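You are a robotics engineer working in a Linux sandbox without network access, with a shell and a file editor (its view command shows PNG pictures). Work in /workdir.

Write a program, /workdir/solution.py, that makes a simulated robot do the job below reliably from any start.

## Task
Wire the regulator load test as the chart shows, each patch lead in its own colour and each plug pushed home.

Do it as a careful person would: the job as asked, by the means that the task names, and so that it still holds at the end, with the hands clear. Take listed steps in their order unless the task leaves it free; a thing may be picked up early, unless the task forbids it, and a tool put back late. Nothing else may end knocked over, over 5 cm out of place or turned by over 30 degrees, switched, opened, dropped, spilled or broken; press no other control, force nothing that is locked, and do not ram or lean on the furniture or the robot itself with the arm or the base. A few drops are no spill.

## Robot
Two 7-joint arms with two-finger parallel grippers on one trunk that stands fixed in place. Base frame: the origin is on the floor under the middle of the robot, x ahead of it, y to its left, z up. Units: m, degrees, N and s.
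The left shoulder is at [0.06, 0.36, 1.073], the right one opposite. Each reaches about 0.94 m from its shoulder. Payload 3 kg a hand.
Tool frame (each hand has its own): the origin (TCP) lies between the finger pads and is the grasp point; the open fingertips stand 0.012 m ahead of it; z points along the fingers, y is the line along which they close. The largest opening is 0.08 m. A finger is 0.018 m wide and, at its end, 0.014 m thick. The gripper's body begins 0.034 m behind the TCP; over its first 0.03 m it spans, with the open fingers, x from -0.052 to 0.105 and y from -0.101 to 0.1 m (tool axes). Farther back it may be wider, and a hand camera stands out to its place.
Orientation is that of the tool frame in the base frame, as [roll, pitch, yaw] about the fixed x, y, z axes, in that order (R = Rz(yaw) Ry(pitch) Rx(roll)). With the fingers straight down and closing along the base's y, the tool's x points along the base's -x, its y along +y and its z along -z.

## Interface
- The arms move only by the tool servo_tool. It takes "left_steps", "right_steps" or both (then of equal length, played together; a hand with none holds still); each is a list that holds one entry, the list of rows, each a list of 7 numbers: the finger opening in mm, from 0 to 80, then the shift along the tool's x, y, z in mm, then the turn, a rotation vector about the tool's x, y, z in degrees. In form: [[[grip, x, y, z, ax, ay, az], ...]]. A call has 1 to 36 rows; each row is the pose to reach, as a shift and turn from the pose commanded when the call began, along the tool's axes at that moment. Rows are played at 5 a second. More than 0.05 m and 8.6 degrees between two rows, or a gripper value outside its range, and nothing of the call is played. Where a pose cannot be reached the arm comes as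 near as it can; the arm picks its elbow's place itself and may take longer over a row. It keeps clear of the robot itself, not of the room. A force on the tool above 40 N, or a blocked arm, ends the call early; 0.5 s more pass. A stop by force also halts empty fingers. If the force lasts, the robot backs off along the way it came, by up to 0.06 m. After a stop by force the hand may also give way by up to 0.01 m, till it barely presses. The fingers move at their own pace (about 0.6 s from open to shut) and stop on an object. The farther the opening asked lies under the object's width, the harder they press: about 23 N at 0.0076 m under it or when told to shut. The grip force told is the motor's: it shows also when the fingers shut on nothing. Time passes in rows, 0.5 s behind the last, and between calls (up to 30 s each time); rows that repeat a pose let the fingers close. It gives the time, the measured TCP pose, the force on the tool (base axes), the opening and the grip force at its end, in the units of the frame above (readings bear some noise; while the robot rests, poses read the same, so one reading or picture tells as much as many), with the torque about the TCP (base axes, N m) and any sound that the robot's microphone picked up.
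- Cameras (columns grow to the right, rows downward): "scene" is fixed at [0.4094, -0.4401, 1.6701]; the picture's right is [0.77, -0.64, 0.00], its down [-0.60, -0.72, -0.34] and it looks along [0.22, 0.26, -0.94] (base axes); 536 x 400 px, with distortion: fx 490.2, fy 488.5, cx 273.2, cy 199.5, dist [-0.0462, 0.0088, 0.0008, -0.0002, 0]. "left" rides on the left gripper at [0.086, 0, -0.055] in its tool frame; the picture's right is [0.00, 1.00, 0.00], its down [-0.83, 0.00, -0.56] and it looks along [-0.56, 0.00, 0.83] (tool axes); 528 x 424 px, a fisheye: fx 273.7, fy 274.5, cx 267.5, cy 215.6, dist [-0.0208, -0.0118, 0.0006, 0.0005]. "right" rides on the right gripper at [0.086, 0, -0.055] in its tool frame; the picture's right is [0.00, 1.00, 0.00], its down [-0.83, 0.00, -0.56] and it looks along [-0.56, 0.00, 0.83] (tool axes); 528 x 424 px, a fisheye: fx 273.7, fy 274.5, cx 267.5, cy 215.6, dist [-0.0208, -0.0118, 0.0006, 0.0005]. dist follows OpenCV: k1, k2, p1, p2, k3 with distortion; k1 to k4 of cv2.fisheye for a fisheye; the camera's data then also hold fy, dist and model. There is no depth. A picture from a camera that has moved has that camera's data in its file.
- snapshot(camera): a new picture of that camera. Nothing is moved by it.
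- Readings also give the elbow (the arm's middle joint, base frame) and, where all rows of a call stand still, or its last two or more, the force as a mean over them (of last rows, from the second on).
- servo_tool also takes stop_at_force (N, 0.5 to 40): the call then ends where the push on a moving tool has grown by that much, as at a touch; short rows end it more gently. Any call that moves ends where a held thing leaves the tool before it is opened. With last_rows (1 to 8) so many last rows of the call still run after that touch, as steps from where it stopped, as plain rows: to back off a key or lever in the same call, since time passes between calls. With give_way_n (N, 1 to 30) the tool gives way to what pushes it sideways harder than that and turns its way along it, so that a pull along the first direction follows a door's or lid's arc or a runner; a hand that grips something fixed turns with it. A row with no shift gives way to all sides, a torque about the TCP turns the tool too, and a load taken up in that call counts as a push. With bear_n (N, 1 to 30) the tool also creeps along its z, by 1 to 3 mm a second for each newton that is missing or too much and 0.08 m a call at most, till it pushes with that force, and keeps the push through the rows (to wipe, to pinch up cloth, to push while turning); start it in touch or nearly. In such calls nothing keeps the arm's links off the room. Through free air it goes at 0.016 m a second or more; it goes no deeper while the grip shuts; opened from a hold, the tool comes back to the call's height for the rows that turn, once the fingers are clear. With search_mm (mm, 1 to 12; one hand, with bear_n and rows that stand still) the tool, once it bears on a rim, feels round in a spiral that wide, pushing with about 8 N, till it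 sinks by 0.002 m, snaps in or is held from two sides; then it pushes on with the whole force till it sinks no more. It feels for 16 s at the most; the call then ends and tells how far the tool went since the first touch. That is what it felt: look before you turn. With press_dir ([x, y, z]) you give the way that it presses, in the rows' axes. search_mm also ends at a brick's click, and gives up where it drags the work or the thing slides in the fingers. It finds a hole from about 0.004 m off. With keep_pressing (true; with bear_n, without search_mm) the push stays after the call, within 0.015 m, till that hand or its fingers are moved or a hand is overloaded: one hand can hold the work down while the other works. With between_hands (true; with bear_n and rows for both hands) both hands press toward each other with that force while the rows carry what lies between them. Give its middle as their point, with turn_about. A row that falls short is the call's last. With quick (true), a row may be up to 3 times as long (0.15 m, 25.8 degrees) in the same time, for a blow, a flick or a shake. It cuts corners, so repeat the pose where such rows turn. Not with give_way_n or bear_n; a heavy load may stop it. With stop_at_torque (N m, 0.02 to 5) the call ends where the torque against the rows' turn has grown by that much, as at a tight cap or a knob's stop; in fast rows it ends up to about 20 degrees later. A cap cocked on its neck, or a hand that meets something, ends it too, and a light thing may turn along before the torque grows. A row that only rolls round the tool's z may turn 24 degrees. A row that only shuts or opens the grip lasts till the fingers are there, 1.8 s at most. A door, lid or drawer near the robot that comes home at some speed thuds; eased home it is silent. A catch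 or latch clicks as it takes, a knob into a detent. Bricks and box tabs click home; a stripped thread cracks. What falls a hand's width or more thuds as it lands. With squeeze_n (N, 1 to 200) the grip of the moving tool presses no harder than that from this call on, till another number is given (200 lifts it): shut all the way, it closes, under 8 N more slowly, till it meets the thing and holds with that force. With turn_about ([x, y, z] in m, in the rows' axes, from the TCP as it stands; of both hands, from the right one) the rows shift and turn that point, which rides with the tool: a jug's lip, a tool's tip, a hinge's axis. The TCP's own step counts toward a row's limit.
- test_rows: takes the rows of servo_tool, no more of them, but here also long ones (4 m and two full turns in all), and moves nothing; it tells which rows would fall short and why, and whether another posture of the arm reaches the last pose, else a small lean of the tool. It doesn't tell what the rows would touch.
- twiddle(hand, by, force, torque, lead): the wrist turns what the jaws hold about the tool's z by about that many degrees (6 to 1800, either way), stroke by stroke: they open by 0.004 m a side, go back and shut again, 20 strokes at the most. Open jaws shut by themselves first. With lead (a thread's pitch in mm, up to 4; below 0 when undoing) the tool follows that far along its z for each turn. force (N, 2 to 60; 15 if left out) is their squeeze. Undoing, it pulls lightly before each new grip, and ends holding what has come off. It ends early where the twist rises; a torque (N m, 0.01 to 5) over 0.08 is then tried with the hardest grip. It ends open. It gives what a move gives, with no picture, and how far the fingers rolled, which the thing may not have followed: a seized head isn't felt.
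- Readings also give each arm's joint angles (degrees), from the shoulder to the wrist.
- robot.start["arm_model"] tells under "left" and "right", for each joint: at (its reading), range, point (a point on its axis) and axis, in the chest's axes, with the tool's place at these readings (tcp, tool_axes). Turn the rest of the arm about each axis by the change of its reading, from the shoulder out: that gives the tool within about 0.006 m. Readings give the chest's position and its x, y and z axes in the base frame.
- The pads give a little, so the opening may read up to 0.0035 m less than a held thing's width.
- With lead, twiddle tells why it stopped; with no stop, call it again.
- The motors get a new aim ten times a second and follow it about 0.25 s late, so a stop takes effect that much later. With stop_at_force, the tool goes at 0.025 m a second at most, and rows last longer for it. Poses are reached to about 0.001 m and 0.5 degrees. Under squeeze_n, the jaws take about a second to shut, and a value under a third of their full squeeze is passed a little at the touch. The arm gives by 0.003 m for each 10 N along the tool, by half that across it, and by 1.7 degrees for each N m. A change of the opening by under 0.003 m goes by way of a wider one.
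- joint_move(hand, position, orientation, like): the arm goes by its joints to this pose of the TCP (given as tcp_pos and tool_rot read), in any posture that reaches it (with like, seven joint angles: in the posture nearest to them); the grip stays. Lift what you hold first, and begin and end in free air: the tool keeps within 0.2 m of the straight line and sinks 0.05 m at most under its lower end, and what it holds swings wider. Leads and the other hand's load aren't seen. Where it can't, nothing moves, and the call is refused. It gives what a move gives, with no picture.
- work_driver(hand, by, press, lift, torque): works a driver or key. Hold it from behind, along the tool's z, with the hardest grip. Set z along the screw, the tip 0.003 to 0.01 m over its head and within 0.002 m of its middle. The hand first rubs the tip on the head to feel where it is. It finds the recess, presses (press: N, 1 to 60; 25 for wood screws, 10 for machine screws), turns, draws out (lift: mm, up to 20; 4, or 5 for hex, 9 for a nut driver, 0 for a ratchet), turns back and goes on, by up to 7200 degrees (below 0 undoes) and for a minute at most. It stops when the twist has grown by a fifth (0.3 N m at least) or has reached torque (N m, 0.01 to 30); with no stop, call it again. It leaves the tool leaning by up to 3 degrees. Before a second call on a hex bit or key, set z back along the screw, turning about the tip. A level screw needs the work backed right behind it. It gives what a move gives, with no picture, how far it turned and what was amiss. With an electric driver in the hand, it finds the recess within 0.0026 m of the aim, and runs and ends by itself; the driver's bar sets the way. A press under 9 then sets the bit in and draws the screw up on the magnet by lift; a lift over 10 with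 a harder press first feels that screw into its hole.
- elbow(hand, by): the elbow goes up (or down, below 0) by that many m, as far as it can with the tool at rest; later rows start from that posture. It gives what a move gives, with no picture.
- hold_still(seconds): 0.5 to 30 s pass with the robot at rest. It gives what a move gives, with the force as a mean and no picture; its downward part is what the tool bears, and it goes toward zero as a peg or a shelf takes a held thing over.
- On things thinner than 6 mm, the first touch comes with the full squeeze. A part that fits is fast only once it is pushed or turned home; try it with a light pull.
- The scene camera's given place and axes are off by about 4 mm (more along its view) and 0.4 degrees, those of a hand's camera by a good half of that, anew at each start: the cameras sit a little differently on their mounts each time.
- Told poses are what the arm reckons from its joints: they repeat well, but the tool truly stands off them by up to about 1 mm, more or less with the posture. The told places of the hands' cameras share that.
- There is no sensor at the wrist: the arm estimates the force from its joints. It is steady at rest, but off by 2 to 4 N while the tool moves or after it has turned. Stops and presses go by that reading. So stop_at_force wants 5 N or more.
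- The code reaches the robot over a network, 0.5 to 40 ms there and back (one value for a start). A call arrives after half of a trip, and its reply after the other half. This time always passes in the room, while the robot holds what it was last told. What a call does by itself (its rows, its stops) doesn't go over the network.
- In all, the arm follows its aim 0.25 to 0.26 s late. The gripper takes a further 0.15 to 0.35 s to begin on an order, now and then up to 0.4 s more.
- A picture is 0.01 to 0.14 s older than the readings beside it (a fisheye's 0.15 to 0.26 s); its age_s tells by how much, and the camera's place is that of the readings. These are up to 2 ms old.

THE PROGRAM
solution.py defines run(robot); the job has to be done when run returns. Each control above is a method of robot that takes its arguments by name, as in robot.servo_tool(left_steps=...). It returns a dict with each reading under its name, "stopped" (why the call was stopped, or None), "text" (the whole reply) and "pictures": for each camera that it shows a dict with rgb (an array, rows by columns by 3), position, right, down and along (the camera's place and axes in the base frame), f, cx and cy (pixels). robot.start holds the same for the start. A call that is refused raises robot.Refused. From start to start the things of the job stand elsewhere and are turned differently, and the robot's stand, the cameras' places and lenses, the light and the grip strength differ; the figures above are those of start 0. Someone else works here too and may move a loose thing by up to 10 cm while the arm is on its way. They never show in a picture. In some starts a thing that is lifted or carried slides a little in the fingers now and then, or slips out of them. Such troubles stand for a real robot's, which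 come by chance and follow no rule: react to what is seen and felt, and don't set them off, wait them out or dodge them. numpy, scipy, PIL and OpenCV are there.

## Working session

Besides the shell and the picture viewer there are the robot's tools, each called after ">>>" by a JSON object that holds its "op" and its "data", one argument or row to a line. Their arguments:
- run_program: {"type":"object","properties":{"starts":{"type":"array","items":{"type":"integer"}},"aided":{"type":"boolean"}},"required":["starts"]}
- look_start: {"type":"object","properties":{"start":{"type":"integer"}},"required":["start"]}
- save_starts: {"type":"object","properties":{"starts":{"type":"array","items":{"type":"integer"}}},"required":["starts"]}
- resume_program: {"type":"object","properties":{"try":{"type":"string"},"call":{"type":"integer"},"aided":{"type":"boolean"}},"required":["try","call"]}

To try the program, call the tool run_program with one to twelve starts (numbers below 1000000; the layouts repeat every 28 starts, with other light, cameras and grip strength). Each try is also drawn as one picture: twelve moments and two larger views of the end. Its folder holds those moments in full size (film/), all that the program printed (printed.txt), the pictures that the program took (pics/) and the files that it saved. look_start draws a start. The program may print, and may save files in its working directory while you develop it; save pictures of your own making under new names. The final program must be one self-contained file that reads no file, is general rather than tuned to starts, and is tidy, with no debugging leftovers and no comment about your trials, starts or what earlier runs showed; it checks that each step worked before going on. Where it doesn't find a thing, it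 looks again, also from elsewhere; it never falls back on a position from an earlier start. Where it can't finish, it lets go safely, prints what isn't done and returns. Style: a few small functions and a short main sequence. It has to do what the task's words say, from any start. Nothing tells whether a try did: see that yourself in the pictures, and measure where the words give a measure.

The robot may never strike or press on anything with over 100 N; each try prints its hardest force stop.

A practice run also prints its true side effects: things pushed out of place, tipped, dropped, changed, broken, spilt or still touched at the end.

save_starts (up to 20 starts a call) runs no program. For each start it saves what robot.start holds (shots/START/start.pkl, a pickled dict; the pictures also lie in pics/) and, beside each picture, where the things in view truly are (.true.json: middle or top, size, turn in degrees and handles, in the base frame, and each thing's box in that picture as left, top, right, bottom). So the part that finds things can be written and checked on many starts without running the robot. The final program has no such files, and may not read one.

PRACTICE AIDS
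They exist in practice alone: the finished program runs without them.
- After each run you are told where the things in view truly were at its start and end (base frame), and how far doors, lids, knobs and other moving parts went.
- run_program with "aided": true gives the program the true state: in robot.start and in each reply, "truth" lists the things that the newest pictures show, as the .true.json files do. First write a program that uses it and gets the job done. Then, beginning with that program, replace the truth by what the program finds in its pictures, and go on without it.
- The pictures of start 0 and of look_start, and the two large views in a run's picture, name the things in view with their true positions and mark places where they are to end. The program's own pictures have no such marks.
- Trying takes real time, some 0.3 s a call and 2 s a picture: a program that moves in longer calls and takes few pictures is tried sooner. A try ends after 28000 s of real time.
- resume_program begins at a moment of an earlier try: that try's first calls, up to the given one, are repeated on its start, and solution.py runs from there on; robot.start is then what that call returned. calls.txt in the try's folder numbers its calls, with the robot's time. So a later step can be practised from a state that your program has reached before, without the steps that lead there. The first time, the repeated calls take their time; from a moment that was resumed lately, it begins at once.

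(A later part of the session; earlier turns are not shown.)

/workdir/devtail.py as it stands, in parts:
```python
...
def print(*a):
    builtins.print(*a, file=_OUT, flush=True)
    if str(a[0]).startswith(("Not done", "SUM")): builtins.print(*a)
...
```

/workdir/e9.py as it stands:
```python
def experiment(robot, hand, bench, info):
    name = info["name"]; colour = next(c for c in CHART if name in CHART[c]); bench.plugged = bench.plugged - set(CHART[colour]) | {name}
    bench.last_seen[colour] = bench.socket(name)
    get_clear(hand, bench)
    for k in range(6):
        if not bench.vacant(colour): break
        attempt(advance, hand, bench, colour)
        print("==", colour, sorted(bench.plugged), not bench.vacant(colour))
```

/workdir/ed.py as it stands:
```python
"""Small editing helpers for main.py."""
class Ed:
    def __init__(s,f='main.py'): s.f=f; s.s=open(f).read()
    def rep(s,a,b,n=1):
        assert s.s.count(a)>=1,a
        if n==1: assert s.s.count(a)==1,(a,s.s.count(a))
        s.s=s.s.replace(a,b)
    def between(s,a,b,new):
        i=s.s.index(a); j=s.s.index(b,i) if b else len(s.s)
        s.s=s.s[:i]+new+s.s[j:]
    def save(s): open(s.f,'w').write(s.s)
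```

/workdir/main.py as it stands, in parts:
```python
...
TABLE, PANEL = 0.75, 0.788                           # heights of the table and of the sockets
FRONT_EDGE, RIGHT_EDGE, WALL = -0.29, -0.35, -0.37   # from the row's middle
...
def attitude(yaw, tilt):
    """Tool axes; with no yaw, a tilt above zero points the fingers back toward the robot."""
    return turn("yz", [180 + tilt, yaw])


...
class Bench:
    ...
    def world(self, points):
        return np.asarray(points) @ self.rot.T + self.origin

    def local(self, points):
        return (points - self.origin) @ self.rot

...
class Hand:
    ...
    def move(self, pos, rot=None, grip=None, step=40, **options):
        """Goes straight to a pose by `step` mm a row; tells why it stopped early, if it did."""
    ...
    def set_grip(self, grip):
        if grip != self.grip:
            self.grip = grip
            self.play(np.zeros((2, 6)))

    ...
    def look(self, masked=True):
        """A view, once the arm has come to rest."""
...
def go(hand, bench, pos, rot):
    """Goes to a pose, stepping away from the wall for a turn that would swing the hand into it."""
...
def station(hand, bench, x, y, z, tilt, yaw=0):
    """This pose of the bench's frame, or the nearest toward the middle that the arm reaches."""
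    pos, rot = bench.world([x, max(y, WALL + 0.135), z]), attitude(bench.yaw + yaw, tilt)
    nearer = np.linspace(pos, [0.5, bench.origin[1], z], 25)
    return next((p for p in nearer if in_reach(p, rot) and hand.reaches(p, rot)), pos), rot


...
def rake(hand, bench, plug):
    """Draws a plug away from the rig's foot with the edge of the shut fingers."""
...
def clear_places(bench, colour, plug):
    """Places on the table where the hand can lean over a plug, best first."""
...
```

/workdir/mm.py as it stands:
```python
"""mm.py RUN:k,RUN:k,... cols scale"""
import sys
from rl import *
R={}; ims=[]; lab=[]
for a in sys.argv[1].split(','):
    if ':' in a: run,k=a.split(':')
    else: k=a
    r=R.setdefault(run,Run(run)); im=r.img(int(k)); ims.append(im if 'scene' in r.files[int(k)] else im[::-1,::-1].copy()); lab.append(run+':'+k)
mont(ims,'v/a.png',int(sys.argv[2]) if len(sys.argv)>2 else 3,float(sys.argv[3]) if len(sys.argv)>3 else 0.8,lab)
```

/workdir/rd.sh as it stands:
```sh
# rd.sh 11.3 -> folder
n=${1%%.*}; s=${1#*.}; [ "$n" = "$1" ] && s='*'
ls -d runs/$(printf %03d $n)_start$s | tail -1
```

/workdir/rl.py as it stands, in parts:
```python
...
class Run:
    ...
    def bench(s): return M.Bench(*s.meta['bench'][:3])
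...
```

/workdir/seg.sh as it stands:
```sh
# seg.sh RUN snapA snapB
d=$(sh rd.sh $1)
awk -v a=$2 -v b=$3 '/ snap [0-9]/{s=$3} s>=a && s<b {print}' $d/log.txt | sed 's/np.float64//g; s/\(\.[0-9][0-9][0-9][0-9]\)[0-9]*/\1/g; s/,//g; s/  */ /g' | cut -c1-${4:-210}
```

>>> {"op": "resume_program", "data": {
  "try": "026_start108",
  "call": 83,
  "aided": true
}}

```text
start 108: the program ran to its end; ended at 302 s after 115 calls; force stops 1, the hardest at 40 N; side effects: none; picture: runs/034_start108/film.png
truly, at the start (base frame, m): yellow patch lead middle [0.56, 0.052, 0.753]; yellow patch plug middle [0.479, 0.106, 0.756], turned -111.0 degrees; yellow patch plug middle [0.464, 0.065, 0.756], turned -111.0 degrees; green patch lead middle [0.581, -0.089, 0.753]; green patch plug middle [0.491, -0.058, 0.756], turned -96.0 degrees; green patch plug middle [0.487, -0.102, 0.756], turned -96.0 degrees; black patch lead middle [0.602, -0.221, 0.77]; black patch plug middle [0.565, -0.18, 0.756], turned -118.0 degrees; black patch plug middle [0.544, -0.219, 0.756], turned -120.0 degrees; red patch lead middle [0.551, -0.239, 0.753]; red patch plug middle [0.473, -0.18, 0.756], turned -89.0 degrees; red patch plug middle [0.473, -0.224, 0.756], turned -89.0 degrees; blue patch lead middle [0.579, -0.401, 0.753]; blue patch plug middle [0.49, -0.403, 0.756], turned -89.0 degrees; blue patch plug middle [0.491, -0.447, 0.756], turned -89.0 degrees; fuse pack middle [0.66, 0.225, 0.758], turned -4.0 degrees
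truly, at the end (base frame, m): yellow patch lead middle [0.56, 0.052, 0.753]; yellow patch plug middle [0.479, 0.106, 0.756], turned -111.0 degrees; yellow patch plug middle [0.464, 0.065, 0.756], turned -111.0 degrees; green patch lead middle [0.557, -0.083, 0.753]; green patch plug middle [0.484, -0.056, 0.756], turned -89.0 degrees; green patch plug middle [0.448, -0.09, 0.756], turned -92.0 degrees; black patch lead middle [0.668, -0.159, 0.853]; black patch plug middle [0.664, -0.112, 0.799], turned -90.0 degrees; black patch plug middle [0.664, -0.211, 0.8], turned -90.0 degrees; red patch lead middle [0.551, -0.24, 0.753]; red patch plug middle [0.473, -0.181, 0.756], turned -91.0 degrees; red patch plug middle [0.473, -0.224, 0.756], turned -89.0 degrees; blue patch lead middle [0.579, -0.401, 0.753]; blue patch plug middle [0.49, -0.403, 0.756], turned -89.0 degrees; blue patch plug middle [0.491, -0.447, 0.756], turned -89.0 degrees; brown kit box inner wall middle [0.437, 0.43, 0.751], turned to 0.0 degrees (shut 90.0, open 0.0)
truly, parts that move: brown kit box inner wall turns from 90 (shut) to 0 (open) degrees: 0 at the start, 0 to 0 on the way, 0 at the end
SUM 26.108:12
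SUM z [0.756, 0.756, 0.756, 0.756, 0.756, 0.756, 0.756, 0.756, 0.8] 10
SUM cpu 16 calls 115 pics 16 bla- bla- bla+
```

>>> {"op": "resume_program", "data": {
  "try": "026_start108",
  "call": 160,
  "aided": true
}}

```text
start 108: the program ran to its end; ended at 528 s after 163 calls; force stops 1, the hardest at 40 N; side effects: none; picture: runs/035_start108/film.png
truly, at the start (base frame, m): yellow patch lead middle [0.56, 0.052, 0.753]; yellow patch plug middle [0.479, 0.106, 0.756], turned -111.0 degrees; yellow patch plug middle [0.464, 0.065, 0.756], turned -111.0 degrees; green patch lead middle [0.581, -0.089, 0.753]; green patch plug middle [0.491, -0.058, 0.756], turned -96.0 degrees; green patch plug middle [0.487, -0.102, 0.756], turned -96.0 degrees; black patch lead middle [0.602, -0.221, 0.77]; black patch plug middle [0.565, -0.18, 0.756], turned -118.0 degrees; black patch plug middle [0.544, -0.219, 0.756], turned -120.0 degrees; red patch lead middle [0.551, -0.239, 0.753]; red patch plug middle [0.473, -0.18, 0.756], turned -89.0 degrees; red patch plug middle [0.473, -0.224, 0.756], turned -89.0 degrees; blue patch lead middle [0.579, -0.401, 0.753]; blue patch plug middle [0.49, -0.403, 0.756], turned -89.0 degrees; blue patch plug middle [0.491, -0.447, 0.756], turned -89.0 degrees; fuse pack middle [0.66, 0.225, 0.758], turned -4.0 degrees
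truly, at the end (base frame, m): yellow patch lead middle [0.56, 0.052, 0.753]; yellow patch plug middle [0.479, 0.106, 0.756], turned -111.0 degrees; yellow patch plug middle [0.464, 0.065, 0.756], turned -111.0 degrees; green patch lead middle [0.58, -0.087, 0.753]; green patch plug middle [0.491, -0.058, 0.756], turned -96.0 degrees; green patch plug middle [0.485, -0.1, 0.756], turned -92.0 degrees; black patch lead middle [0.647, -0.18, 0.828]; black patch plug middle [0.664, -0.211, 0.799], turned -91.0 degrees; black patch plug middle [0.664, -0.112, 0.799], turned -135.0 degrees; red patch lead middle [0.54, -0.228, 0.753]; red patch plug middle [0.447, -0.189, 0.756], turned -80.0 degrees; red patch plug middle [0.464, -0.223, 0.756], turned -82.0 degrees; blue patch lead middle [0.579, -0.401, 0.753]; blue patch plug middle [0.49, -0.403, 0.756], turned -89.0 degrees; blue patch plug middle [0.491, -0.447, 0.756], turned -89.0 degrees; brown kit box inner wall middle [0.437, 0.43, 0.751], turned to 0.0 degrees (shut 90.0, open 0.0)
truly, parts that move: brown kit box inner wall turns from 90 (shut) to 0 (open) degrees: 0 at the start, 0 to 0 on the way, 0 at the end
SUM 26.108:26
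SUM z [0.756, 0.756, 0.756, 0.756, 0.756, 0.756, 0.756, 0.756] 10
SUM cpu 21 calls 163 pics 21 bla- bla- bla- bla+
```

>>> {"op": "resume_program", "data": {
  "try": "026_start128",
  "call": 207,
  "aided": true
}}

```text
start 128: the program ran to its end; ended at 529 s after 107 calls; force stops 0; side effects: none; picture: runs/036_start128/film.png
truly, at the start (base frame, m): yellow patch lead middle [0.634, 0.004, 0.753]; yellow patch plug middle [0.537, 0.01, 0.756], turned -81.0 degrees; yellow patch plug middle [0.544, -0.034, 0.756], turned -81.0 degrees; green patch lead middle [0.657, -0.105, 0.753]; green patch plug middle [0.564, -0.074, 0.756], turned -95.0 degrees; green patch plug middle [0.56, -0.118, 0.756], turned -95.0 degrees; black patch lead middle [0.703, -0.161, 0.761]; black patch plug middle [0.651, -0.148, 0.756], turned -85.0 degrees; black patch plug middle [0.655, -0.191, 0.756], turned -85.0 degrees; red patch lead middle [0.621, -0.311, 0.753]; red patch plug middle [0.556, -0.238, 0.756], turned -126.0 degrees; red patch plug middle [0.531, -0.273, 0.756], turned -126.0 degrees; blue patch lead middle [0.677, -0.404, 0.753]; blue patch plug middle [0.583, -0.428, 0.756], turned -63.0 degrees; blue patch plug middle [0.603, -0.467, 0.756], turned -63.0 degrees; logic analyser middle [0.64, 0.23, 0.758], turned 7.0 degrees
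truly, at the end (base frame, m): yellow patch lead middle [0.634, 0.004, 0.753]; yellow patch plug middle [0.537, 0.01, 0.756], turned -81.0 degrees; yellow patch plug middle [0.544, -0.034, 0.756], turned -81.0 degrees; green patch lead middle [0.629, -0.076, 0.753]; green patch plug middle [0.53, -0.071, 0.756], turned -77.0 degrees; green patch plug middle [0.542, -0.118, 0.756], turned -84.0 degrees; black patch lead middle [0.761, -0.141, 0.826]; black patch plug middle [0.764, -0.211, 0.799], turned -135.0 degrees; black patch plug middle [0.764, -0.112, 0.799], turned -90.0 degrees; red patch lead middle [0.621, -0.311, 0.753]; red patch plug middle [0.556, -0.238, 0.756], turned -126.0 degrees; red patch plug middle [0.531, -0.273, 0.756], turned -126.0 degrees; blue patch lead middle [0.677, -0.404, 0.753]; blue patch plug middle [0.583, -0.428, 0.756], turned -63.0 degrees; blue patch plug middle [0.603, -0.467, 0.756], turned -63.0 degrees; brown kit box inner wall middle [0.537, 0.43, 0.751], turned to 0.0 degrees (shut 90.0, open 0.0)
truly, parts that move: brown kit box inner wall turns from 90 (shut) to 0 (open) degrees: 0 at the start, 0 to 0 on the way, 0 at the end
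SUM 26.128:33
SUM z [0.756, 0.756, 0.756, 0.756, 0.756, 0.756, 0.756, 0.756] 10
SUM cpu 17 calls 107 pics 16 bla- bla- bla+
```

>>> {"op": "resume_program", "data": {
  "try": "026_start151",
  "call": 890,
  "aided": true
}}

```text
start 151: the program ran to its end; ended at 1590 s after 116 calls; force stops 0; side effects: none; picture: runs/037_start151/film.png
truly, at the start (base frame, m): yellow patch lead middle [0.576, -0.09, 0.753]; yellow patch plug middle [0.481, -0.063, 0.756], turned -83.0 degrees; yellow patch plug middle [0.486, -0.107, 0.756], turned -83.0 degrees; green patch lead middle [0.597, -0.185, 0.753]; green patch plug middle [0.52, -0.148, 0.756], turned -100.0 degrees; green patch plug middle [0.512, -0.191, 0.756], turned -100.0 degrees; black patch lead middle [0.52, -0.231, 0.753]; black patch plug middle [0.424, -0.206, 0.756], turned -83.0 degrees; black patch plug middle [0.429, -0.25, 0.756], turned -83.0 degrees; red patch lead middle [0.571, -0.379, 0.753]; red patch plug middle [0.482, -0.338, 0.756], turned -101.0 degrees; red patch plug middle [0.473, -0.381, 0.756], turned -101.0 degrees; blue patch lead middle [0.603, -0.497, 0.76]; blue patch plug middle [0.554, -0.471, 0.756], turned -88.0 degrees; blue patch plug middle [0.555, -0.515, 0.756], turned -88.0 degrees; logic analyser middle [0.54, 0.13, 0.758], turned 7.0 degrees
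truly, at the end (base frame, m): yellow patch lead middle [0.661, -0.212, 0.831]; yellow patch plug middle [0.664, -0.11, 0.8], turned 135.0 degrees; yellow patch plug middle [0.664, -0.271, 0.799], turned -90.0 degrees; green patch lead middle [0.676, -0.39, 0.822]; green patch plug middle [0.664, -0.391, 0.799], turned -90.0 degrees; green patch plug middle [0.664, -0.45, 0.799], turned 90.0 degrees; black patch lead middle [0.711, -0.268, 0.827]; black patch plug middle [0.664, -0.212, 0.799], turned -136.0 degrees; black patch plug middle [0.664, -0.311, 0.799], turned -90.0 degrees; red patch lead middle [0.662, -0.148, 0.814]; red patch plug middle [0.664, -0.07, 0.799], turned 90.0 degrees; red patch plug middle [0.664, -0.172, 0.799], turned -92.0 degrees; blue patch lead middle [0.668, -0.426, 0.852]; blue patch plug middle [0.664, -0.351, 0.799], turned -90.0 degrees; blue patch plug middle [0.664, -0.49, 0.8], turned -45.0 degrees; brown kit box left front ear middle [0.481, 0.441, 0.751], turned to -0.0 degrees (shut 90.0, open 0.0)
truly, parts that move: brown kit box left front ear turns from 90 (shut) to 0 (open) degrees: -0 at the start, -0 to -0 on the way, -0 at the end
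SUM 26.151:107
SUM z [0.8, 0.8] 10
SUM cpu 14 calls 116 pics 14 blu- blu- blu- blu+
```

```bash
cd /workdir && python3 at.py 34.108,35.108,36.128,37.151 all; grep -B4 -A3 "limit at 40" runs/03[45]*/log.txt | cut -c18-200
```

```text
--- 34.108
0 - [0-3] bla R R(-39,32,757;-55,6) rake
1 - [4-7] bla R R(-36,51,763;-77,22) rake STOP#50:the_force_on_the_tool_passe
2 + [8-13] bla R(-93,48,757;-47,7) G0.6/g22/l73/t10 C.64 e(2,-1,-2;p11/10) G-0.1/g22/l69/t10 lay H.61(3.1)/.55(3.1) e(1,0,1;p90/84) pk0.2,5.9 push9:15.1:18S bla:.74/-/-0.6
3 - [14-15] end 
--- 35.108
0 - [0-3] bla R R(-31,-27,771;-66,41) rake
1 - [4-7] bla R R(-36,-21,767;-71,34) rake STOP#46:the_force_on_the_tool_passe
2 - [8-12] bla R(-61,-40,764;-44,23) G0.5/g22/l67/t0 C.44 e(-2,2,-2;p21/26) G-0.1/g22/l69/t0 lay H.57(-8.9)/.50(8.5) e(0,0,1;p90/89) lay
3 + [13-18] bla R(-124,8,756;14,-2) G0.2/g22/l52/t40 C.73 e(1,1,1;p-5/0) G-0.4/g22/l55/t40 lay H.58(3.9)/.53(-3.3) e(-1,0,0;p90/89) pk0.9,-0.2 sea10.0 push9:15.6:23S bla:.76/-/-0.4
4 - [19-20] end 
--- 36.128
0 - [0-3] bla R R(-38,74,762;77,20) rake
1 - [4-7] bla R R(-42,71,761;77,17) rake
2 + [8-13] bla R(-97,75,756;39,-2) G0.8/g22/l72/t20 C.57 e(0,2,0;p0/1) G0.0/g22/l70/t20 lay H.57(1.3)/.51(0.3) e(0,2,1;p90/90) pk5.6 push8:15.3:18S bla:.72/-/-0.6
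3 - [14-15] end 
--- 37.151
0 - [0-1] blu R(-40,-81,758;-87,4) rake
1 - [2-3] blu R(-38,-79,759;-90,2) rake
2 - [4-5] blu R(-42,-79,761;-97,18) rake
3 + [6-11] blu R(-64,-84,757;-70,3) G3.4/g34/l107/t-20 C.77 e(-1,0,0;p0/0) G3.7/g30/l120/t-30 lay H.47(-6.0)/.55(-22.0) e(-2,1,0;p89/89) pk6.6 push6:14.7:17S blu:.68/-/0.8
4 - [12-13] end 
/log.txt-    #46 t202 servo [0.5346, -0.1162, 0.9198] [180.0, 9.9, 180.0] F [1.6, 0.6, 0.0] gap 0.0032 q [30, 8, -2, 136, -9, 27, 36]    
/log.txt-    #47 t204 joint [0.5456, -0.117, 0.8775] [178.4, 17.6, 177.3] F [0.1, -0.7, -0.6] gap 0.0032 q [52, 16, -25, 139, -7, 11, 38]    
/log.txt-    #48 t205 joint [0.5555, -0.1175, 0.8348] [179.8, 35.0, 179.9] F [-2.7, -0.3, 1.0] gap 0.0032 q [73, 34, -41, 142, 4, -17, 38]    
/log.txt-    #49 t212 servo [0.6281, -0.1171, 0.7927] [179.9, 35.1, 179.9] F [2.3, 0.4, 0.5] gap 0.0032 q [57, 44, -31, 128, 0, -16, 38] {'stop_at_force': 10}   
/log.txt:    #50 t214 servo [0.6285, -0.1167, 0.7787] [-179.7, 34.7, -179.9] F [-1.2, -1.2, -2.1] gap 0.0032 q [56, 46, -30, 126, 0, -16, 39] {'stop_at_force': 10}  stopped in row 9 (
/log.txt-    #51 t216 servo [0.6195, -0.1168, 0.7715] [179.8, 35.2, 179.9] F [3.1, 0.0, 1.0] gap 0.0032 q [57, 46, -30, 128, 1, -18, 39] {'stop_at_force': 10}   
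/log.txt-    #52 t220 servo [0.5752, -0.1174, 0.7725] [-179.8, 34.8, -179.9] F [-2.9, -0.4, 0.7] gap 0.0032 q [63, 44, -32, 135, 4, -21, 39] {'stop_at_force': 10}   
/log.txt-    #53 t224 servo [0.575, -0.1179, 0.8395] [-179.8, 34.7, -179.9] F [2.1, -1.2, 0.4] gap 0.0032 q [70, 34, -39, 140, 5, -14, 35] {'stop_at_force': 10}   

/log.txt-    #42 t352 servo [0.5348, -0.1891, 0.9201] [179.7, 10.0, 179.9] F [-1.8, 0.5, 0.5] gap 0.0035 q [23, 4, -3, 143, -7, 25, 26]    
/log.txt-    #43 t354 joint [0.5451, -0.1891, 0.8775] [176.9, 18.9, 177.5] F [-1.2, -0.2, -0.7] gap 0.0035 q [42, 12, -22, 146, -4, 4, 28]    
/log.txt-    #44 t356 joint [0.5553, -0.1898, 0.8353] [179.9, 35.1, -180.0] F [0.4, 0.5, 1.1] gap 0.0035 q [59, 29, -34, 148, 5, -24, 28]    
/log.txt-    #45 t363 servo [0.6278, -0.1903, 0.7923] [180.0, 35.1, -180.0] F [-0.2, 0.5, 0.8] gap 0.0035 q [45, 40, -26, 133, -1, -22, 30] {'stop_at_force': 10}   
/log.txt:    #46 t365 servo [0.6286, -0.1893, 0.7855] [-180.0, 35.2, 180.0] F [-1.2, -1.0, 0.4] gap 0.0035 q [45, 41, -26, 132, -1, -22, 30] {'stop_at_force': 10}  stopped in row 5 (r
/log.txt-    #47 t366 servo [0.619, -0.1902, 0.7717] [-180.0, 35.1, 180.0] F [0.0, -2.0, -2.3] gap 0.0035 q [45, 43, -25, 133, 0, -24, 31] {'stop_at_force': 10}   
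/log.txt-    #48 t371 servo [0.5757, -0.1894, 0.7728] [179.9, 34.6, 180.0] F [3.4, 2.2, 1.5] gap 0.0035 q [49, 41, -26, 140, 3, -28, 30] {'stop_at_force': 10}   
/log.txt-    #49 t374 servo [0.5749, -0.1898, 0.8391] [180.0, 34.9, 180.0] F [-2.3, -0.7, 1.4] gap 0.0035 q [56, 29, -32, 145, 5, -21, 25] {'stop_at_force': 10}   
```

```bash
cd /workdir && cat > p1.py <<'EOF'
from ed import Ed
e=Ed()
e.between('def rake(hand, bench, plug):','def clear_places(','''def rake(hand, bench, plug):
    """Draws a plug away from the rig's foot by its pin, with the edge of the shut fingers."""
    rot, y = attitude(bench.yaw, -31), max(bench.local(plug.tip)[1], WALL + 0.125)
    ahead = plug.axis @ bench.rot[:, 1]
    start, *stroke = [bench.world([x, y + past * ahead, TABLE + z]) - rot @ [0.009, 0, 0.012] for x, past, z in (
        (-0.09, 0.004, 0.06), (-0.037, 0.004, 0.025), (-0.036, 0.004, 0.0035), (-0.05, -0.002, 0.0045),
        (-0.095, -0.02, 0.006))]
    print("  rake")  # DEV
    go(hand, bench, *station(hand, bench, -0.13, y, 0.92, -10))
    hand.set_grip(4)
    go(hand, bench, start, rot)
    for pos in stroke:
        hand.move(pos, rot, step=2.5, stop_at_force=10)
        hand.look()  # DEV


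''')
e.save()
EOF
python3 p1.py && python3 mkx.py e9.py 26.108:12,26.108:26,26.128:33,26.151:107,26.151:121,26.128:12,26.151:64
```

```text
026_start108 call 83
026_start108 call 160
026_start128 call 207
026_start151 call 890
026_start151 call 969
026_start128 call 99
026_start151 call 607
```

>>> {"op": "resume_program", "data": {
  "try": "026_start108",
  "call": 83,
  "aided": true
}}

```text
start 108: the program ran to its end; ended at 230 s after 75 calls; force stops 0; side effects: none; picture: runs/038_start108/film.png
truly, at the start (base frame, m): yellow patch lead middle [0.56, 0.052, 0.753]; yellow patch plug middle [0.479, 0.106, 0.756], turned -111.0 degrees; yellow patch plug middle [0.464, 0.065, 0.756], turned -111.0 degrees; green patch lead middle [0.581, -0.089, 0.753]; green patch plug middle [0.491, -0.058, 0.756], turned -96.0 degrees; green patch plug middle [0.487, -0.102, 0.756], turned -96.0 degrees; black patch lead middle [0.602, -0.221, 0.77]; black patch plug middle [0.565, -0.18, 0.756], turned -118.0 degrees; black patch plug middle [0.544, -0.219, 0.756], turned -120.0 degrees; red patch lead middle [0.551, -0.239, 0.753]; red patch plug middle [0.473, -0.18, 0.756], turned -89.0 degrees; red patch plug middle [0.473, -0.224, 0.756], turned -89.0 degrees; blue patch lead middle [0.579, -0.401, 0.753]; blue patch plug middle [0.49, -0.403, 0.756], turned -89.0 degrees; blue patch plug middle [0.491, -0.447, 0.756], turned -89.0 degrees; fuse pack middle [0.66, 0.225, 0.758], turned -4.0 degrees
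truly, at the end (base frame, m): yellow patch lead middle [0.56, 0.052, 0.753]; yellow patch plug middle [0.479, 0.106, 0.756], turned -111.0 degrees; yellow patch plug middle [0.464, 0.065, 0.756], turned -111.0 degrees; green patch lead middle [0.58, -0.087, 0.753]; green patch plug middle [0.491, -0.058, 0.756], turned -96.0 degrees; green patch plug middle [0.485, -0.1, 0.756], turned -92.0 degrees; black patch lead middle [0.668, -0.158, 0.848]; black patch plug middle [0.664, -0.112, 0.799], turned -90.0 degrees; black patch plug middle [0.664, -0.211, 0.799], turned -89.0 degrees; red patch lead middle [0.551, -0.24, 0.753]; red patch plug middle [0.473, -0.181, 0.756], turned -91.0 degrees; red patch plug middle [0.473, -0.224, 0.756], turned -89.0 degrees; blue patch lead middle [0.579, -0.401, 0.753]; blue patch plug middle [0.49, -0.403, 0.756], turned -89.0 degrees; blue patch plug middle [0.491, -0.447, 0.756], turned -89.0 degrees; brown kit box inner wall middle [0.437, 0.43, 0.751], turned to 0.0 degrees (shut 90.0, open 0.0)
truly, parts that move: brown kit box inner wall turns from 90 (shut) to 0 (open) degrees: 0 at the start, 0 to 0 on the way, 0 at the end
SUM 26.108:12
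SUM z [0.756, 0.756, 0.756, 0.756, 0.756, 0.756, 0.756, 0.756] 10
SUM cpu 10 calls 75 pics 10 bla+
```

>>> {"op": "resume_program", "data": {
  "try": "026_start108",
  "call": 160,
  "aided": true
}}

```text
start 108: the program ran to its end; ended at 474 s after 137 calls; force stops 1, the hardest at 40 N; side effects: none; picture: runs/039_start108/film.png
truly, at the start (base frame, m): yellow patch lead middle [0.56, 0.052, 0.753]; yellow patch plug middle [0.479, 0.106, 0.756], turned -111.0 degrees; yellow patch plug middle [0.464, 0.065, 0.756], turned -111.0 degrees; green patch lead middle [0.581, -0.089, 0.753]; green patch plug middle [0.491, -0.058, 0.756], turned -96.0 degrees; green patch plug middle [0.487, -0.102, 0.756], turned -96.0 degrees; black patch lead middle [0.602, -0.221, 0.77]; black patch plug middle [0.565, -0.18, 0.756], turned -118.0 degrees; black patch plug middle [0.544, -0.219, 0.756], turned -120.0 degrees; red patch lead middle [0.551, -0.239, 0.753]; red patch plug middle [0.473, -0.18, 0.756], turned -89.0 degrees; red patch plug middle [0.473, -0.224, 0.756], turned -89.0 degrees; blue patch lead middle [0.579, -0.401, 0.753]; blue patch plug middle [0.49, -0.403, 0.756], turned -89.0 degrees; blue patch plug middle [0.491, -0.447, 0.756], turned -89.0 degrees; fuse pack middle [0.66, 0.225, 0.758], turned -4.0 degrees
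truly, at the end (base frame, m): yellow patch lead middle [0.56, 0.052, 0.753]; yellow patch plug middle [0.479, 0.106, 0.756], turned -111.0 degrees; yellow patch plug middle [0.464, 0.065, 0.756], turned -111.0 degrees; green patch lead middle [0.58, -0.087, 0.753]; green patch plug middle [0.491, -0.058, 0.756], turned -96.0 degrees; green patch plug middle [0.485, -0.1, 0.756], turned -92.0 degrees; black patch lead middle [0.654, -0.183, 0.824]; black patch plug middle [0.664, -0.211, 0.799], turned -91.0 degrees; black patch plug middle [0.664, -0.112, 0.799], turned -90.0 degrees; red patch lead middle [0.551, -0.24, 0.753]; red patch plug middle [0.473, -0.181, 0.756], turned -91.0 degrees; red patch plug middle [0.473, -0.224, 0.756], turned -89.0 degrees; blue patch lead middle [0.579, -0.401, 0.753]; blue patch plug middle [0.49, -0.403, 0.756], turned -89.0 degrees; blue patch plug middle [0.491, -0.447, 0.756], turned -89.0 degrees; brown kit box inner wall middle [0.437, 0.43, 0.751], turned to 0.0 degrees (shut 90.0, open 0.0)
truly, parts that move: brown kit box inner wall turns from 90 (shut) to 0 (open) degrees: 0 at the start, 0 to 0 on the way, 0 at the end
SUM 26.108:26
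SUM z [0.756, 0.756, 0.756, 0.756, 0.756, 0.756, 0.756, 0.756] 10
SUM cpu 23 calls 137 pics 26 bla- bla- bla+
```

>>> {"op": "resume_program", "data": {
  "try": "026_start128",
  "call": 207,
  "aided": true
}}

```text
start 128: the program ran to its end; ended at 529 s after 119 calls; force stops 0; side effects: none; picture: runs/040_start128/film.png
truly, at the start (base frame, m): yellow patch lead middle [0.634, 0.004, 0.753]; yellow patch plug middle [0.537, 0.01, 0.756], turned -81.0 degrees; yellow patch plug middle [0.544, -0.034, 0.756], turned -81.0 degrees; green patch lead middle [0.657, -0.105, 0.753]; green patch plug middle [0.564, -0.074, 0.756], turned -95.0 degrees; green patch plug middle [0.56, -0.118, 0.756], turned -95.0 degrees; black patch lead middle [0.703, -0.161, 0.761]; black patch plug middle [0.651, -0.148, 0.756], turned -85.0 degrees; black patch plug middle [0.655, -0.191, 0.756], turned -85.0 degrees; red patch lead middle [0.621, -0.311, 0.753]; red patch plug middle [0.556, -0.238, 0.756], turned -126.0 degrees; red patch plug middle [0.531, -0.273, 0.756], turned -126.0 degrees; blue patch lead middle [0.677, -0.404, 0.753]; blue patch plug middle [0.583, -0.428, 0.756], turned -63.0 degrees; blue patch plug middle [0.603, -0.467, 0.756], turned -63.0 degrees; logic analyser middle [0.64, 0.23, 0.758], turned 7.0 degrees
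truly, at the end (base frame, m): yellow patch lead middle [0.634, 0.004, 0.753]; yellow patch plug middle [0.537, 0.01, 0.756], turned -81.0 degrees; yellow patch plug middle [0.544, -0.034, 0.756], turned -81.0 degrees; green patch lead middle [0.641, -0.069, 0.753]; green patch plug middle [0.55, -0.075, 0.756], turned -71.0 degrees; green patch plug middle [0.552, -0.118, 0.756], turned -72.0 degrees; black patch lead middle [0.761, -0.141, 0.826]; black patch plug middle [0.764, -0.211, 0.799], turned -135.0 degrees; black patch plug middle [0.764, -0.112, 0.799], turned -90.0 degrees; red patch lead middle [0.621, -0.311, 0.753]; red patch plug middle [0.556, -0.238, 0.756], turned -126.0 degrees; red patch plug middle [0.531, -0.273, 0.756], turned -126.0 degrees; blue patch lead middle [0.677, -0.404, 0.753]; blue patch plug middle [0.583, -0.428, 0.756], turned -63.0 degrees; blue patch plug middle [0.603, -0.467, 0.756], turned -63.0 degrees; brown kit box inner wall middle [0.537, 0.43, 0.751], turned to 0.0 degrees (shut 90.0, open 0.0)
truly, parts that move: brown kit box inner wall turns from 90 (shut) to 0 (open) degrees: 0 at the start, 0 to 0 on the way, 0 at the end
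SUM 26.128:33
SUM z [0.756, 0.756, 0.756, 0.756, 0.756, 0.756, 0.756, 0.756] 10
SUM cpu 16 calls 119 pics 22 bla- bla- bla+
```

>>> {"op": "resume_program", "data": {
  "try": "026_start151",
  "call": 890,
  "aided": true
}}

```text
start 151: the program ran to its end; ended at 1527 s after 98 calls; force stops 0; side effects: none; picture: runs/041_start151/film.png
truly, at the start (base frame, m): yellow patch lead middle [0.576, -0.09, 0.753]; yellow patch plug middle [0.481, -0.063, 0.756], turned -83.0 degrees; yellow patch plug middle [0.486, -0.107, 0.756], turned -83.0 degrees; green patch lead middle [0.597, -0.185, 0.753]; green patch plug middle [0.52, -0.148, 0.756], turned -100.0 degrees; green patch plug middle [0.512, -0.191, 0.756], turned -100.0 degrees; black patch lead middle [0.52, -0.231, 0.753]; black patch plug middle [0.424, -0.206, 0.756], turned -83.0 degrees; black patch plug middle [0.429, -0.25, 0.756], turned -83.0 degrees; red patch lead middle [0.571, -0.379, 0.753]; red patch plug middle [0.482, -0.338, 0.756], turned -101.0 degrees; red patch plug middle [0.473, -0.381, 0.756], turned -101.0 degrees; blue patch lead middle [0.603, -0.497, 0.76]; blue patch plug middle [0.554, -0.471, 0.756], turned -88.0 degrees; blue patch plug middle [0.555, -0.515, 0.756], turned -88.0 degrees; logic analyser middle [0.54, 0.13, 0.758], turned 7.0 degrees
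truly, at the end (base frame, m): yellow patch lead middle [0.661, -0.212, 0.831]; yellow patch plug middle [0.664, -0.11, 0.8], turned 135.0 degrees; yellow patch plug middle [0.664, -0.271, 0.799], turned -90.0 degrees; green patch lead middle [0.676, -0.39, 0.822]; green patch plug middle [0.664, -0.391, 0.799], turned -90.0 degrees; green patch plug middle [0.664, -0.45, 0.799], turned 90.0 degrees; black patch lead middle [0.711, -0.268, 0.827]; black patch plug middle [0.664, -0.212, 0.799], turned -136.0 degrees; black patch plug middle [0.664, -0.311, 0.799], turned -90.0 degrees; red patch lead middle [0.662, -0.148, 0.814]; red patch plug middle [0.664, -0.07, 0.799], turned 90.0 degrees; red patch plug middle [0.664, -0.172, 0.799], turned -92.0 degrees; blue patch lead middle [0.668, -0.426, 0.855]; blue patch plug middle [0.664, -0.351, 0.799], turned -89.0 degrees; blue patch plug middle [0.664, -0.49, 0.799], turned -46.0 degrees; brown kit box left front ear middle [0.481, 0.441, 0.751], turned to -0.0 degrees (shut 90.0, open 0.0)
truly, parts that move: brown kit box left front ear turns from 90 (shut) to 0 (open) degrees: -0 at the start, -0 to -0 on the way, -0 at the end
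SUM 26.151:107
SUM z [0.8] 10
SUM cpu 9 calls 98 pics 14 blu- blu+
```

```bash
cd /workdir && python3 at.py 38.108,39.108,40.128,41.151 all
```

```text
--- 38.108
0 + [0-7] bla R R(-36,35,770;-32,40) G2.1/g26/l59/t-10 C.41 e(-2,-7,2;p40/43) G-0.3/g22/l60/t-10 lay H.62(4.2)/.55(2.7) e(-1,0,0;p90/89) pk-0.1,-0.6,1.4 sea11.2 str3.9 push6:15.5:19S bla:.74/-/0.0
1 - [8-9] end 
--- 39.108
0 - [0-7] bla R R(-32,-28,768;-69,35) rake STOP#23:the_force_on_the_tool_passe
1 - [8-15] bla R R(-34,-34,768;-72,35) rake
2 + [16-23] bla R R(-50,-51,767;-43,32) G0.5/g22/l68/t-10 C.45 e(1,1,2;p33/31) G-0.1/g22/l67/t-10 lay H.58(3.3)/.53(2.2) e(-1,0,1;p90/89) pk-0.9,-0.6,7.2 push7:15.3:19S bla:.76/-/-0.2
3 - [24-25] end 
--- 40.128
0 - [0-7] bla R R(-38,75,762;77,20) rake
1 - [8-13] bla R(-54,78,757;60,4) rake
2 + [14-19] bla R(-71,98,758;38,9) G0.8/g22/l81/t0 C.63 e(-1,1,2;p14/15) G0.0/g22/l76/t0 lay H.56(1.3)/.49(9.7) e(0,2,1;p89/88) pk-0.5,6.9 push8:15.2:19S bla:.73/-/-0.2
3 - [20-21] end 
--- 41.151
0 - [0-5] blu R(-40,-81,758;-88,5) rake
1 + [6-11] blu R(-72,-105,756;-45,1) G2.4/g27/l109/t-20 C.74 e(-1,0,0;p0/0) G1.8/g27/l110/t-20 lay H.54(1.7)/.56(-9.5) e(-1,1,0;p86/80) pk0.8,5.1 str-5.3 push8:16.3:18S blu:.69/-/0.0
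2 - [12-13] end 
```

```bash
cd /workdir && sh seg.sh 39.108 18 58 130 | grep -v hold_; python3 mm.py 39.108:4,5,6,7,12,13,14,15,40.128:4,5,6,7 4 0.75
```

```text
 #78 snap 18
 #79 t398 joint [0.6648 -0.1508 0.9604] [-179.9 -15.1 -90.1] F [5.0 -1.5 -2.1] gap 0.0797 q [28 26 -6 99 -13 62 -61] 
 #81 snap 19
 cand black 0.76 [ 0.6147 -0.2306 0.7671] [-42.8 32.4]
 cand black 0.76 [ 0.6147 -0.2306 0.7671] [-42.9 32.3]
 cand black 0.76 [ 0.6143 -0.2308 0.7656] [-44.3 29.6]
 cand black 0.49 [ 0.6182 -0.2324 0.77 ] [99.2 39.2]
 cand black 0.43 [ 0.6394 -0.2573 0.7733] [74.5 43.1]
 cand black 0.39 [ 0.6426 -0.0479 0.7691] [-101. -4.9]
 cand black 0.37 [0.6481 0.1888 0.7636] [ 6.8 -4.2]
 cand black 0.36 [0.673 0.1891 0.7627] [164.2 -7.5]
 cand black 0.35 [ 0.6288 -0.2446 0.7552] [34.3 1. ]
 cand black 0.35 [0.636 0.0023 0.7628] [-80.8 22. ]
 cand black 0.34 [ 0.5013 -0.0697 0.7561] [ 7.7 -1.5]
 cand black 0.32 [ 0.3676 -0.1035 0.7571] [156.3 -8.1]
 cand black 0.32 [ 0.4959 -0.1126 0.7599] [166.1 -19.9]
 cand black 0.3 [ 0.4873 -0.1702 0.7565] [-17.1 5.6]
 cand black 0.0 [ 0.3731 -0.3036 0.7669] [175.4 30.4]
 cand black 0.0 [ 0.3679 -0.3067 0.7581] [-171.5 -9.7]
black ranked [([-0.05 -0.051 0.767] [-43.0 32.0])]
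 grasp cost 0.55 [ 0.6113 -0.2274 0.7776] gap 22 lean 68 tilt -10
 #82 t404 servo [0.6648 -0.1512 0.96] [180.0 -15.2 -90.1] F [5.9 -0.5 -2.3] gap 0.0032 q [28 26 -6 99 -13 62 -61] 
 #83 t406 joint [0.6039 -0.2263 0.9116] [-167.8 -1.3 -156.2] F [2.9 0.2 -2.0] gap 0.0032 q [29 15 -13 125 -14 41 3] 
 #84 t409 joint [0.5435 -0.3012 0.8631] [-179.8 10.0 137.2] F [-3.5 1.8 2.2] gap 0.0032 q [26 11 -18 144 -14 20 63] 
 #86 snap 20
 #87 t411 joint [0.6109 -0.228 0.8477] [-179.6 9.7 137.3] F [-3.3 2.4 2.0] gap 0.0032 q [35 24 -20 127 -2 26 61] 
 #88 t414 servo [0.6122 -0.2275 0.8029] [179.4 10.2 137.1] F [1.6 -1.9 -2.4] gap 0.0445 q [33 30 -18 127 0 19 60] {'stop_at_force'
 #90 snap 21
 close black 0.45 [ 0.6128 -0.2292 0.7685] [-43.4 32.6]
 TRUE far black err [ 2.5 -0.4 1.1] pitch 32.4 true 31 yaw -42.8 true -36
 TRUE close black err [0.6 0.9 2.4] pitch 32.6 true 31 yaw -43.4 true -36
 grasp cost -0.15 [ 0.6095 -0.2261 0.7789] gap 22 lean 67 tilt -10
 #91 t416 servo [0.6098 -0.2258 0.7946] [180.0 10.1 136.7] F [0.6 -0.1 1.7] gap 0.0218 q [34 31 -18 126 1 19 61] {'stop_at_force':
 #92 t418 servo [0.6098 -0.2262 0.7789] [179.9 10.1 136.7] F [-0.6 -0.3 1.0] gap 0.0218 q [33 33 -17 126 1 18 61] {'stop_at_force'
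 #93 t419 servo [0.6098 -0.2262 0.7789] [179.9 10.1 136.7] F [-0.6 0.2 0.8] gap 0.0109 q [33 33 -17 126 1 18 61] 
 #94 t422 servo [0.6095 -0.2249 0.8187] [180.0 10.1 136.7] F [2.0 0.9 0.3] gap 0.0109 q [35 27 -19 127 0 22 62] {'stop_at_force': 
 lay [ 0.499 -0.261 0.768] [-180. -23. -165.]
 #95 t424 joint [0.4981 -0.2609 0.8187] [-180.0 10.3 136.5] F [1.3 0.5 0.6] gap 0.0109 q [36 14 -22 150 -16 12 74] 
 #96 t426 joint [0.4985 -0.261 0.805] [-168.8 -3.9 164.9] F [0.4 0.8 -1.3] gap 0.0109 q [23 18 -8 140 -10 31 38] 
 #97 t427 joint [0.4993 -0.2609 0.7927] [-179.8 -22.5 -165.1] F [3.1 -0.1 -3.0] gap 0.0109 q [8 24 5 130 -4 48 1] 
 #98 t429 servo [0.4988 -0.2609 0.7703] [179.7 -22.4 -164.9] F [-0.5 1.3 7.4] gap 0.0109 q [8 28 4 129 -4 46 1] {'stop_at_force': 
 #99 t430 servo [0.4989 -0.2611 0.7687] [179.7 -22.3 -165.0] F [2.2 1.5 3.8] gap 0.0118 q [8 28 4 129 -4 46 1] {'squeeze_n': 3} 
 #100 t432 servo [0.5013 -0.2599 0.767] [-179.5 -50.1 -165.3] F [-0.6 0.7 3.3] gap 0.0118 q [10 44 4 104 -4 83 1] 
 #101 t434 servo [0.5014 -0.2594 0.7646] [179.8 -50.2 -164.7] F [0.1 -0.2 0.6] gap 0.0118 q [10 44 4 103 -4 83 1] {'stop_at_force'
 #102 t435 servo [0.5015 -0.2594 0.7647] [179.8 -50.2 -164.7] F [0.2 -0.3 0.6] gap 0.0115 q [10 44 4 103 -4 83 1] {'squeeze_n': 20
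 #103 t438 servo [0.501 -0.2596 0.82] [179.8 -50.2 -164.7] F [2.2 -0.2 -0.8] gap 0.0115 q [9 37 4 106 -3 88 1] {'stop_at_force': 1
 #104 t440 joint [0.5009 -0.2598 0.8499] [180.0 -10.0 -179.9] F [-0.1 1.2 -0.5] gap 0.0115 q [8 12 4 140 2 38 10] 
 #105 t441 joint [0.5182 -0.1857 0.8535] [-176.8 2.7 179.4] F [-0.6 -1.3 0.1] gap 0.0115 q [26 13 -4 140 -7 26 28] 
 #106 t442 joint [0.5349 -0.1114 0.8573] [179.9 15.1 180.0] F [-1.5 -0.4 -1.3] gap 0.0115 q [42 17 -14 139 -14 12 42] 
 #107 t443 joint [0.5962 -0.1121 0.8485] [178.3 25.4 177.1] F [0.3 -0.2 -0.4] gap 0.0115 q [54 27 -28 133 -7 0 41] 
 #108 t444 joint [0.6566 -0.112 0.8398] [179.7 41.0 179.8] F [-1.2 -1.3 -0.1] gap 0.0115 q [62 43 -39 126 -4 -16 44] 
 #110 snap 22
 held fit [(0.581 [3.3 0.0 0.0 0.3]) (0.539 [3.4 2.5 2.2 0.3])]
 TRUE prior black err [-1.2 -0.5 3.9] pitch 89.6 true 89 yaw -37.3 true 0
 TRUE held black err [-1.1 -0.1 0.6] pitch 89.6 true 89 yaw -35.7 true 0
 #111 t447 servo [0.6565 -0.112 0.8305] [-179.8 41.2 -179.8] F [-0.1 -0.8 0.2] gap 0.0115 q [63 45 -39 126 -3 -17 44] 
 #112 t447 servo [0.6565 -0.1124 0.8275] [-179.8 41.2 -179.9] F [-0.5 0.0 -0.6] gap 0.0115 q [62 45 -39 125 -3 -17 44] 
 #113 t449 servo [0.6561 -0.1117 0.8259] [-179.8 41.2 -179.9] F [0.2 -2.4 0.2] gap 0.0115 q [62 46 -39 125 -3 -17 44] {'stop_at_fo
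 #114 t450 servo [0.6559 -0.112 0.8289] [-179.8 41.2 -179.8] F [0.7 -2.0 -1.4] gap 0.0115 q [63 45 -39 126 -3 -17 44] 
 #115 t450 servo [0.6588 -0.111 0.8299] [179.7 40.9 179.8] F [-0.2 -3.0 -1.7] gap 0.0115 q [62 45 -38 125 -4 -16 44] 
 #116 t451 servo [0.659 -0.1129 0.8282] [179.7 40.9 179.8] F [1.0 -3.1 -1.9] gap 0.0115 q [61 45 -38 125 -4 -17 44] 
 #117 t452 servo [0.659 -0.1127 0.8257] [179.8 40.8 179.8] F [-1.2 0.3 1.5] gap 0.0115 q [61 45 -38 125 -4 -17 44] {'stop_at_force
 #118 t453 servo [0.659 -0.1128 0.8288] [179.8 40.8 179.8] F [-1.2 0.3 2.1] gap 0.0115 q [61 45 -38 125 -4 -17 44] 
 #119 t454 servo [0.6542 -0.1115 0.8301] [-179.7 41.1 -179.8] F [-0.5 0.9 0.8] gap 0.0115 q [63 45 -39 126 -3 -17 44] 
 #120 t455 servo [0.6544 -0.1116 0.8283] [-179.7 41.1 -179.8] F [-0.4 1.4 2.0] gap 0.0115 q [63 45 -39 126 -3 -17 44] 
 #121 t456 servo [0.6537 -0.112 0.8178] [-179.7 41.2 -179.8] F [0.3 0.2 1.8] gap 0.0115 q [62 47 -39 125 -2 -18 44] {'stop_at_forc
 pecks [-0.9 -0.6 7.2]
 #122 t457 servo [0.6538 -0.1122 0.8163] [-179.7 41.3 -179.8] F [0.6 0.0 3.0] gap 0.0115 q [62 47 -38 125 -2 -18 44] 
 #123 t458 servo [0.6535 -0.1122 0.8153] [-179.7 41.3 -179.9] F [0.5 -0.4 5.4] gap 0.0115 q [62 47 -38 125 -2 -18 44] 
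 #124 t458 servo [0.6536 -0.1123 0.8142] [-179.8 41.3 -179.9] F [-1.8 -0.1 8.4] gap 0.0115 q [62 47 -38 125 -2 -18 44] 
 #125 t459 servo [0.6538 -0.1123 0.8105] [-179.8 41.3 -179.8] F [-2.0 0.3 7.1] gap 0.0115 q [62 48 -38 125 -2 -19 44] snap 
 #126 t460 servo [0.6537 -0.112 0.8098] [-179.8 41.4 -179.9] F [-1.1 -1.0 10.6] gap 0.0115 q [62 48 -38 125 -2 -19 44] 
 #127 t460 servo [0.6538 -0.112 0.8098] [-179.9 41.4 -180.0] F [-3.1 -0.7 15.5] gap 0.0115 q [62 48 -38 125 -2 -19 44] 
 #128 t461 servo [0.6538 -0.1121 0.8097] [179.9 41.7 179.9] F [-2.2 0.0 21.2] gap 0.0115 q [62 48 -38 125 -2 -19 44] 
 pushed 7 15.3 [-1.8 -1.4 19.2] ['snap']
 #129 t462 servo [0.6542 -0.112 0.8098] [180.0 40.9 179.9] F [1.3 -0.9 2.5] gap 0.0115 q [61 48 -38 125 -2 -18 44] 
 #130 t463 servo [0.6543 -0.1121 0.8088] [180.0 41.0 179.9] F [0.5 0.2 0.5] gap 0.0205 q [61 48 -38 125 -2 -18 44] 
 #131 t466 servo [0.6218 -0.1127 0.8473] [180.0 41.0 179.9] F [-1.6 -1.9 -1.4] gap 0.0205 q [69 40 -43 133 0 -18 42] {'stop_at_for
 #133 snap 23
 seating black 0.76 - -0.2
 #134 t471 servo [0.5736 -0.1115 0.8834] [-179.7 25.5 -179.6] F [-0.5 0.7 2.0] gap 0.0205 q [66 21 -38 138 -5 4 37] {'stop_at_forc
 #135 t474 servo [0.5248 -0.1128 0.9207] [179.6 10.1 -180.0] F [1.4 0.0 -1.9] gap 0.0205 q [62 8 -33 138 -1 26 30] {'stop_at_force
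== black ['IN -' 'SUPPLY -'] True
 #136 snap 24
SUM z [0.756 0.756 0.756 0.756 0.756 0.756 0.756 0.756] 10
 #137 snap 25
SUM cpu 23 calls 137 pics 26 bla- bla- bla+
```

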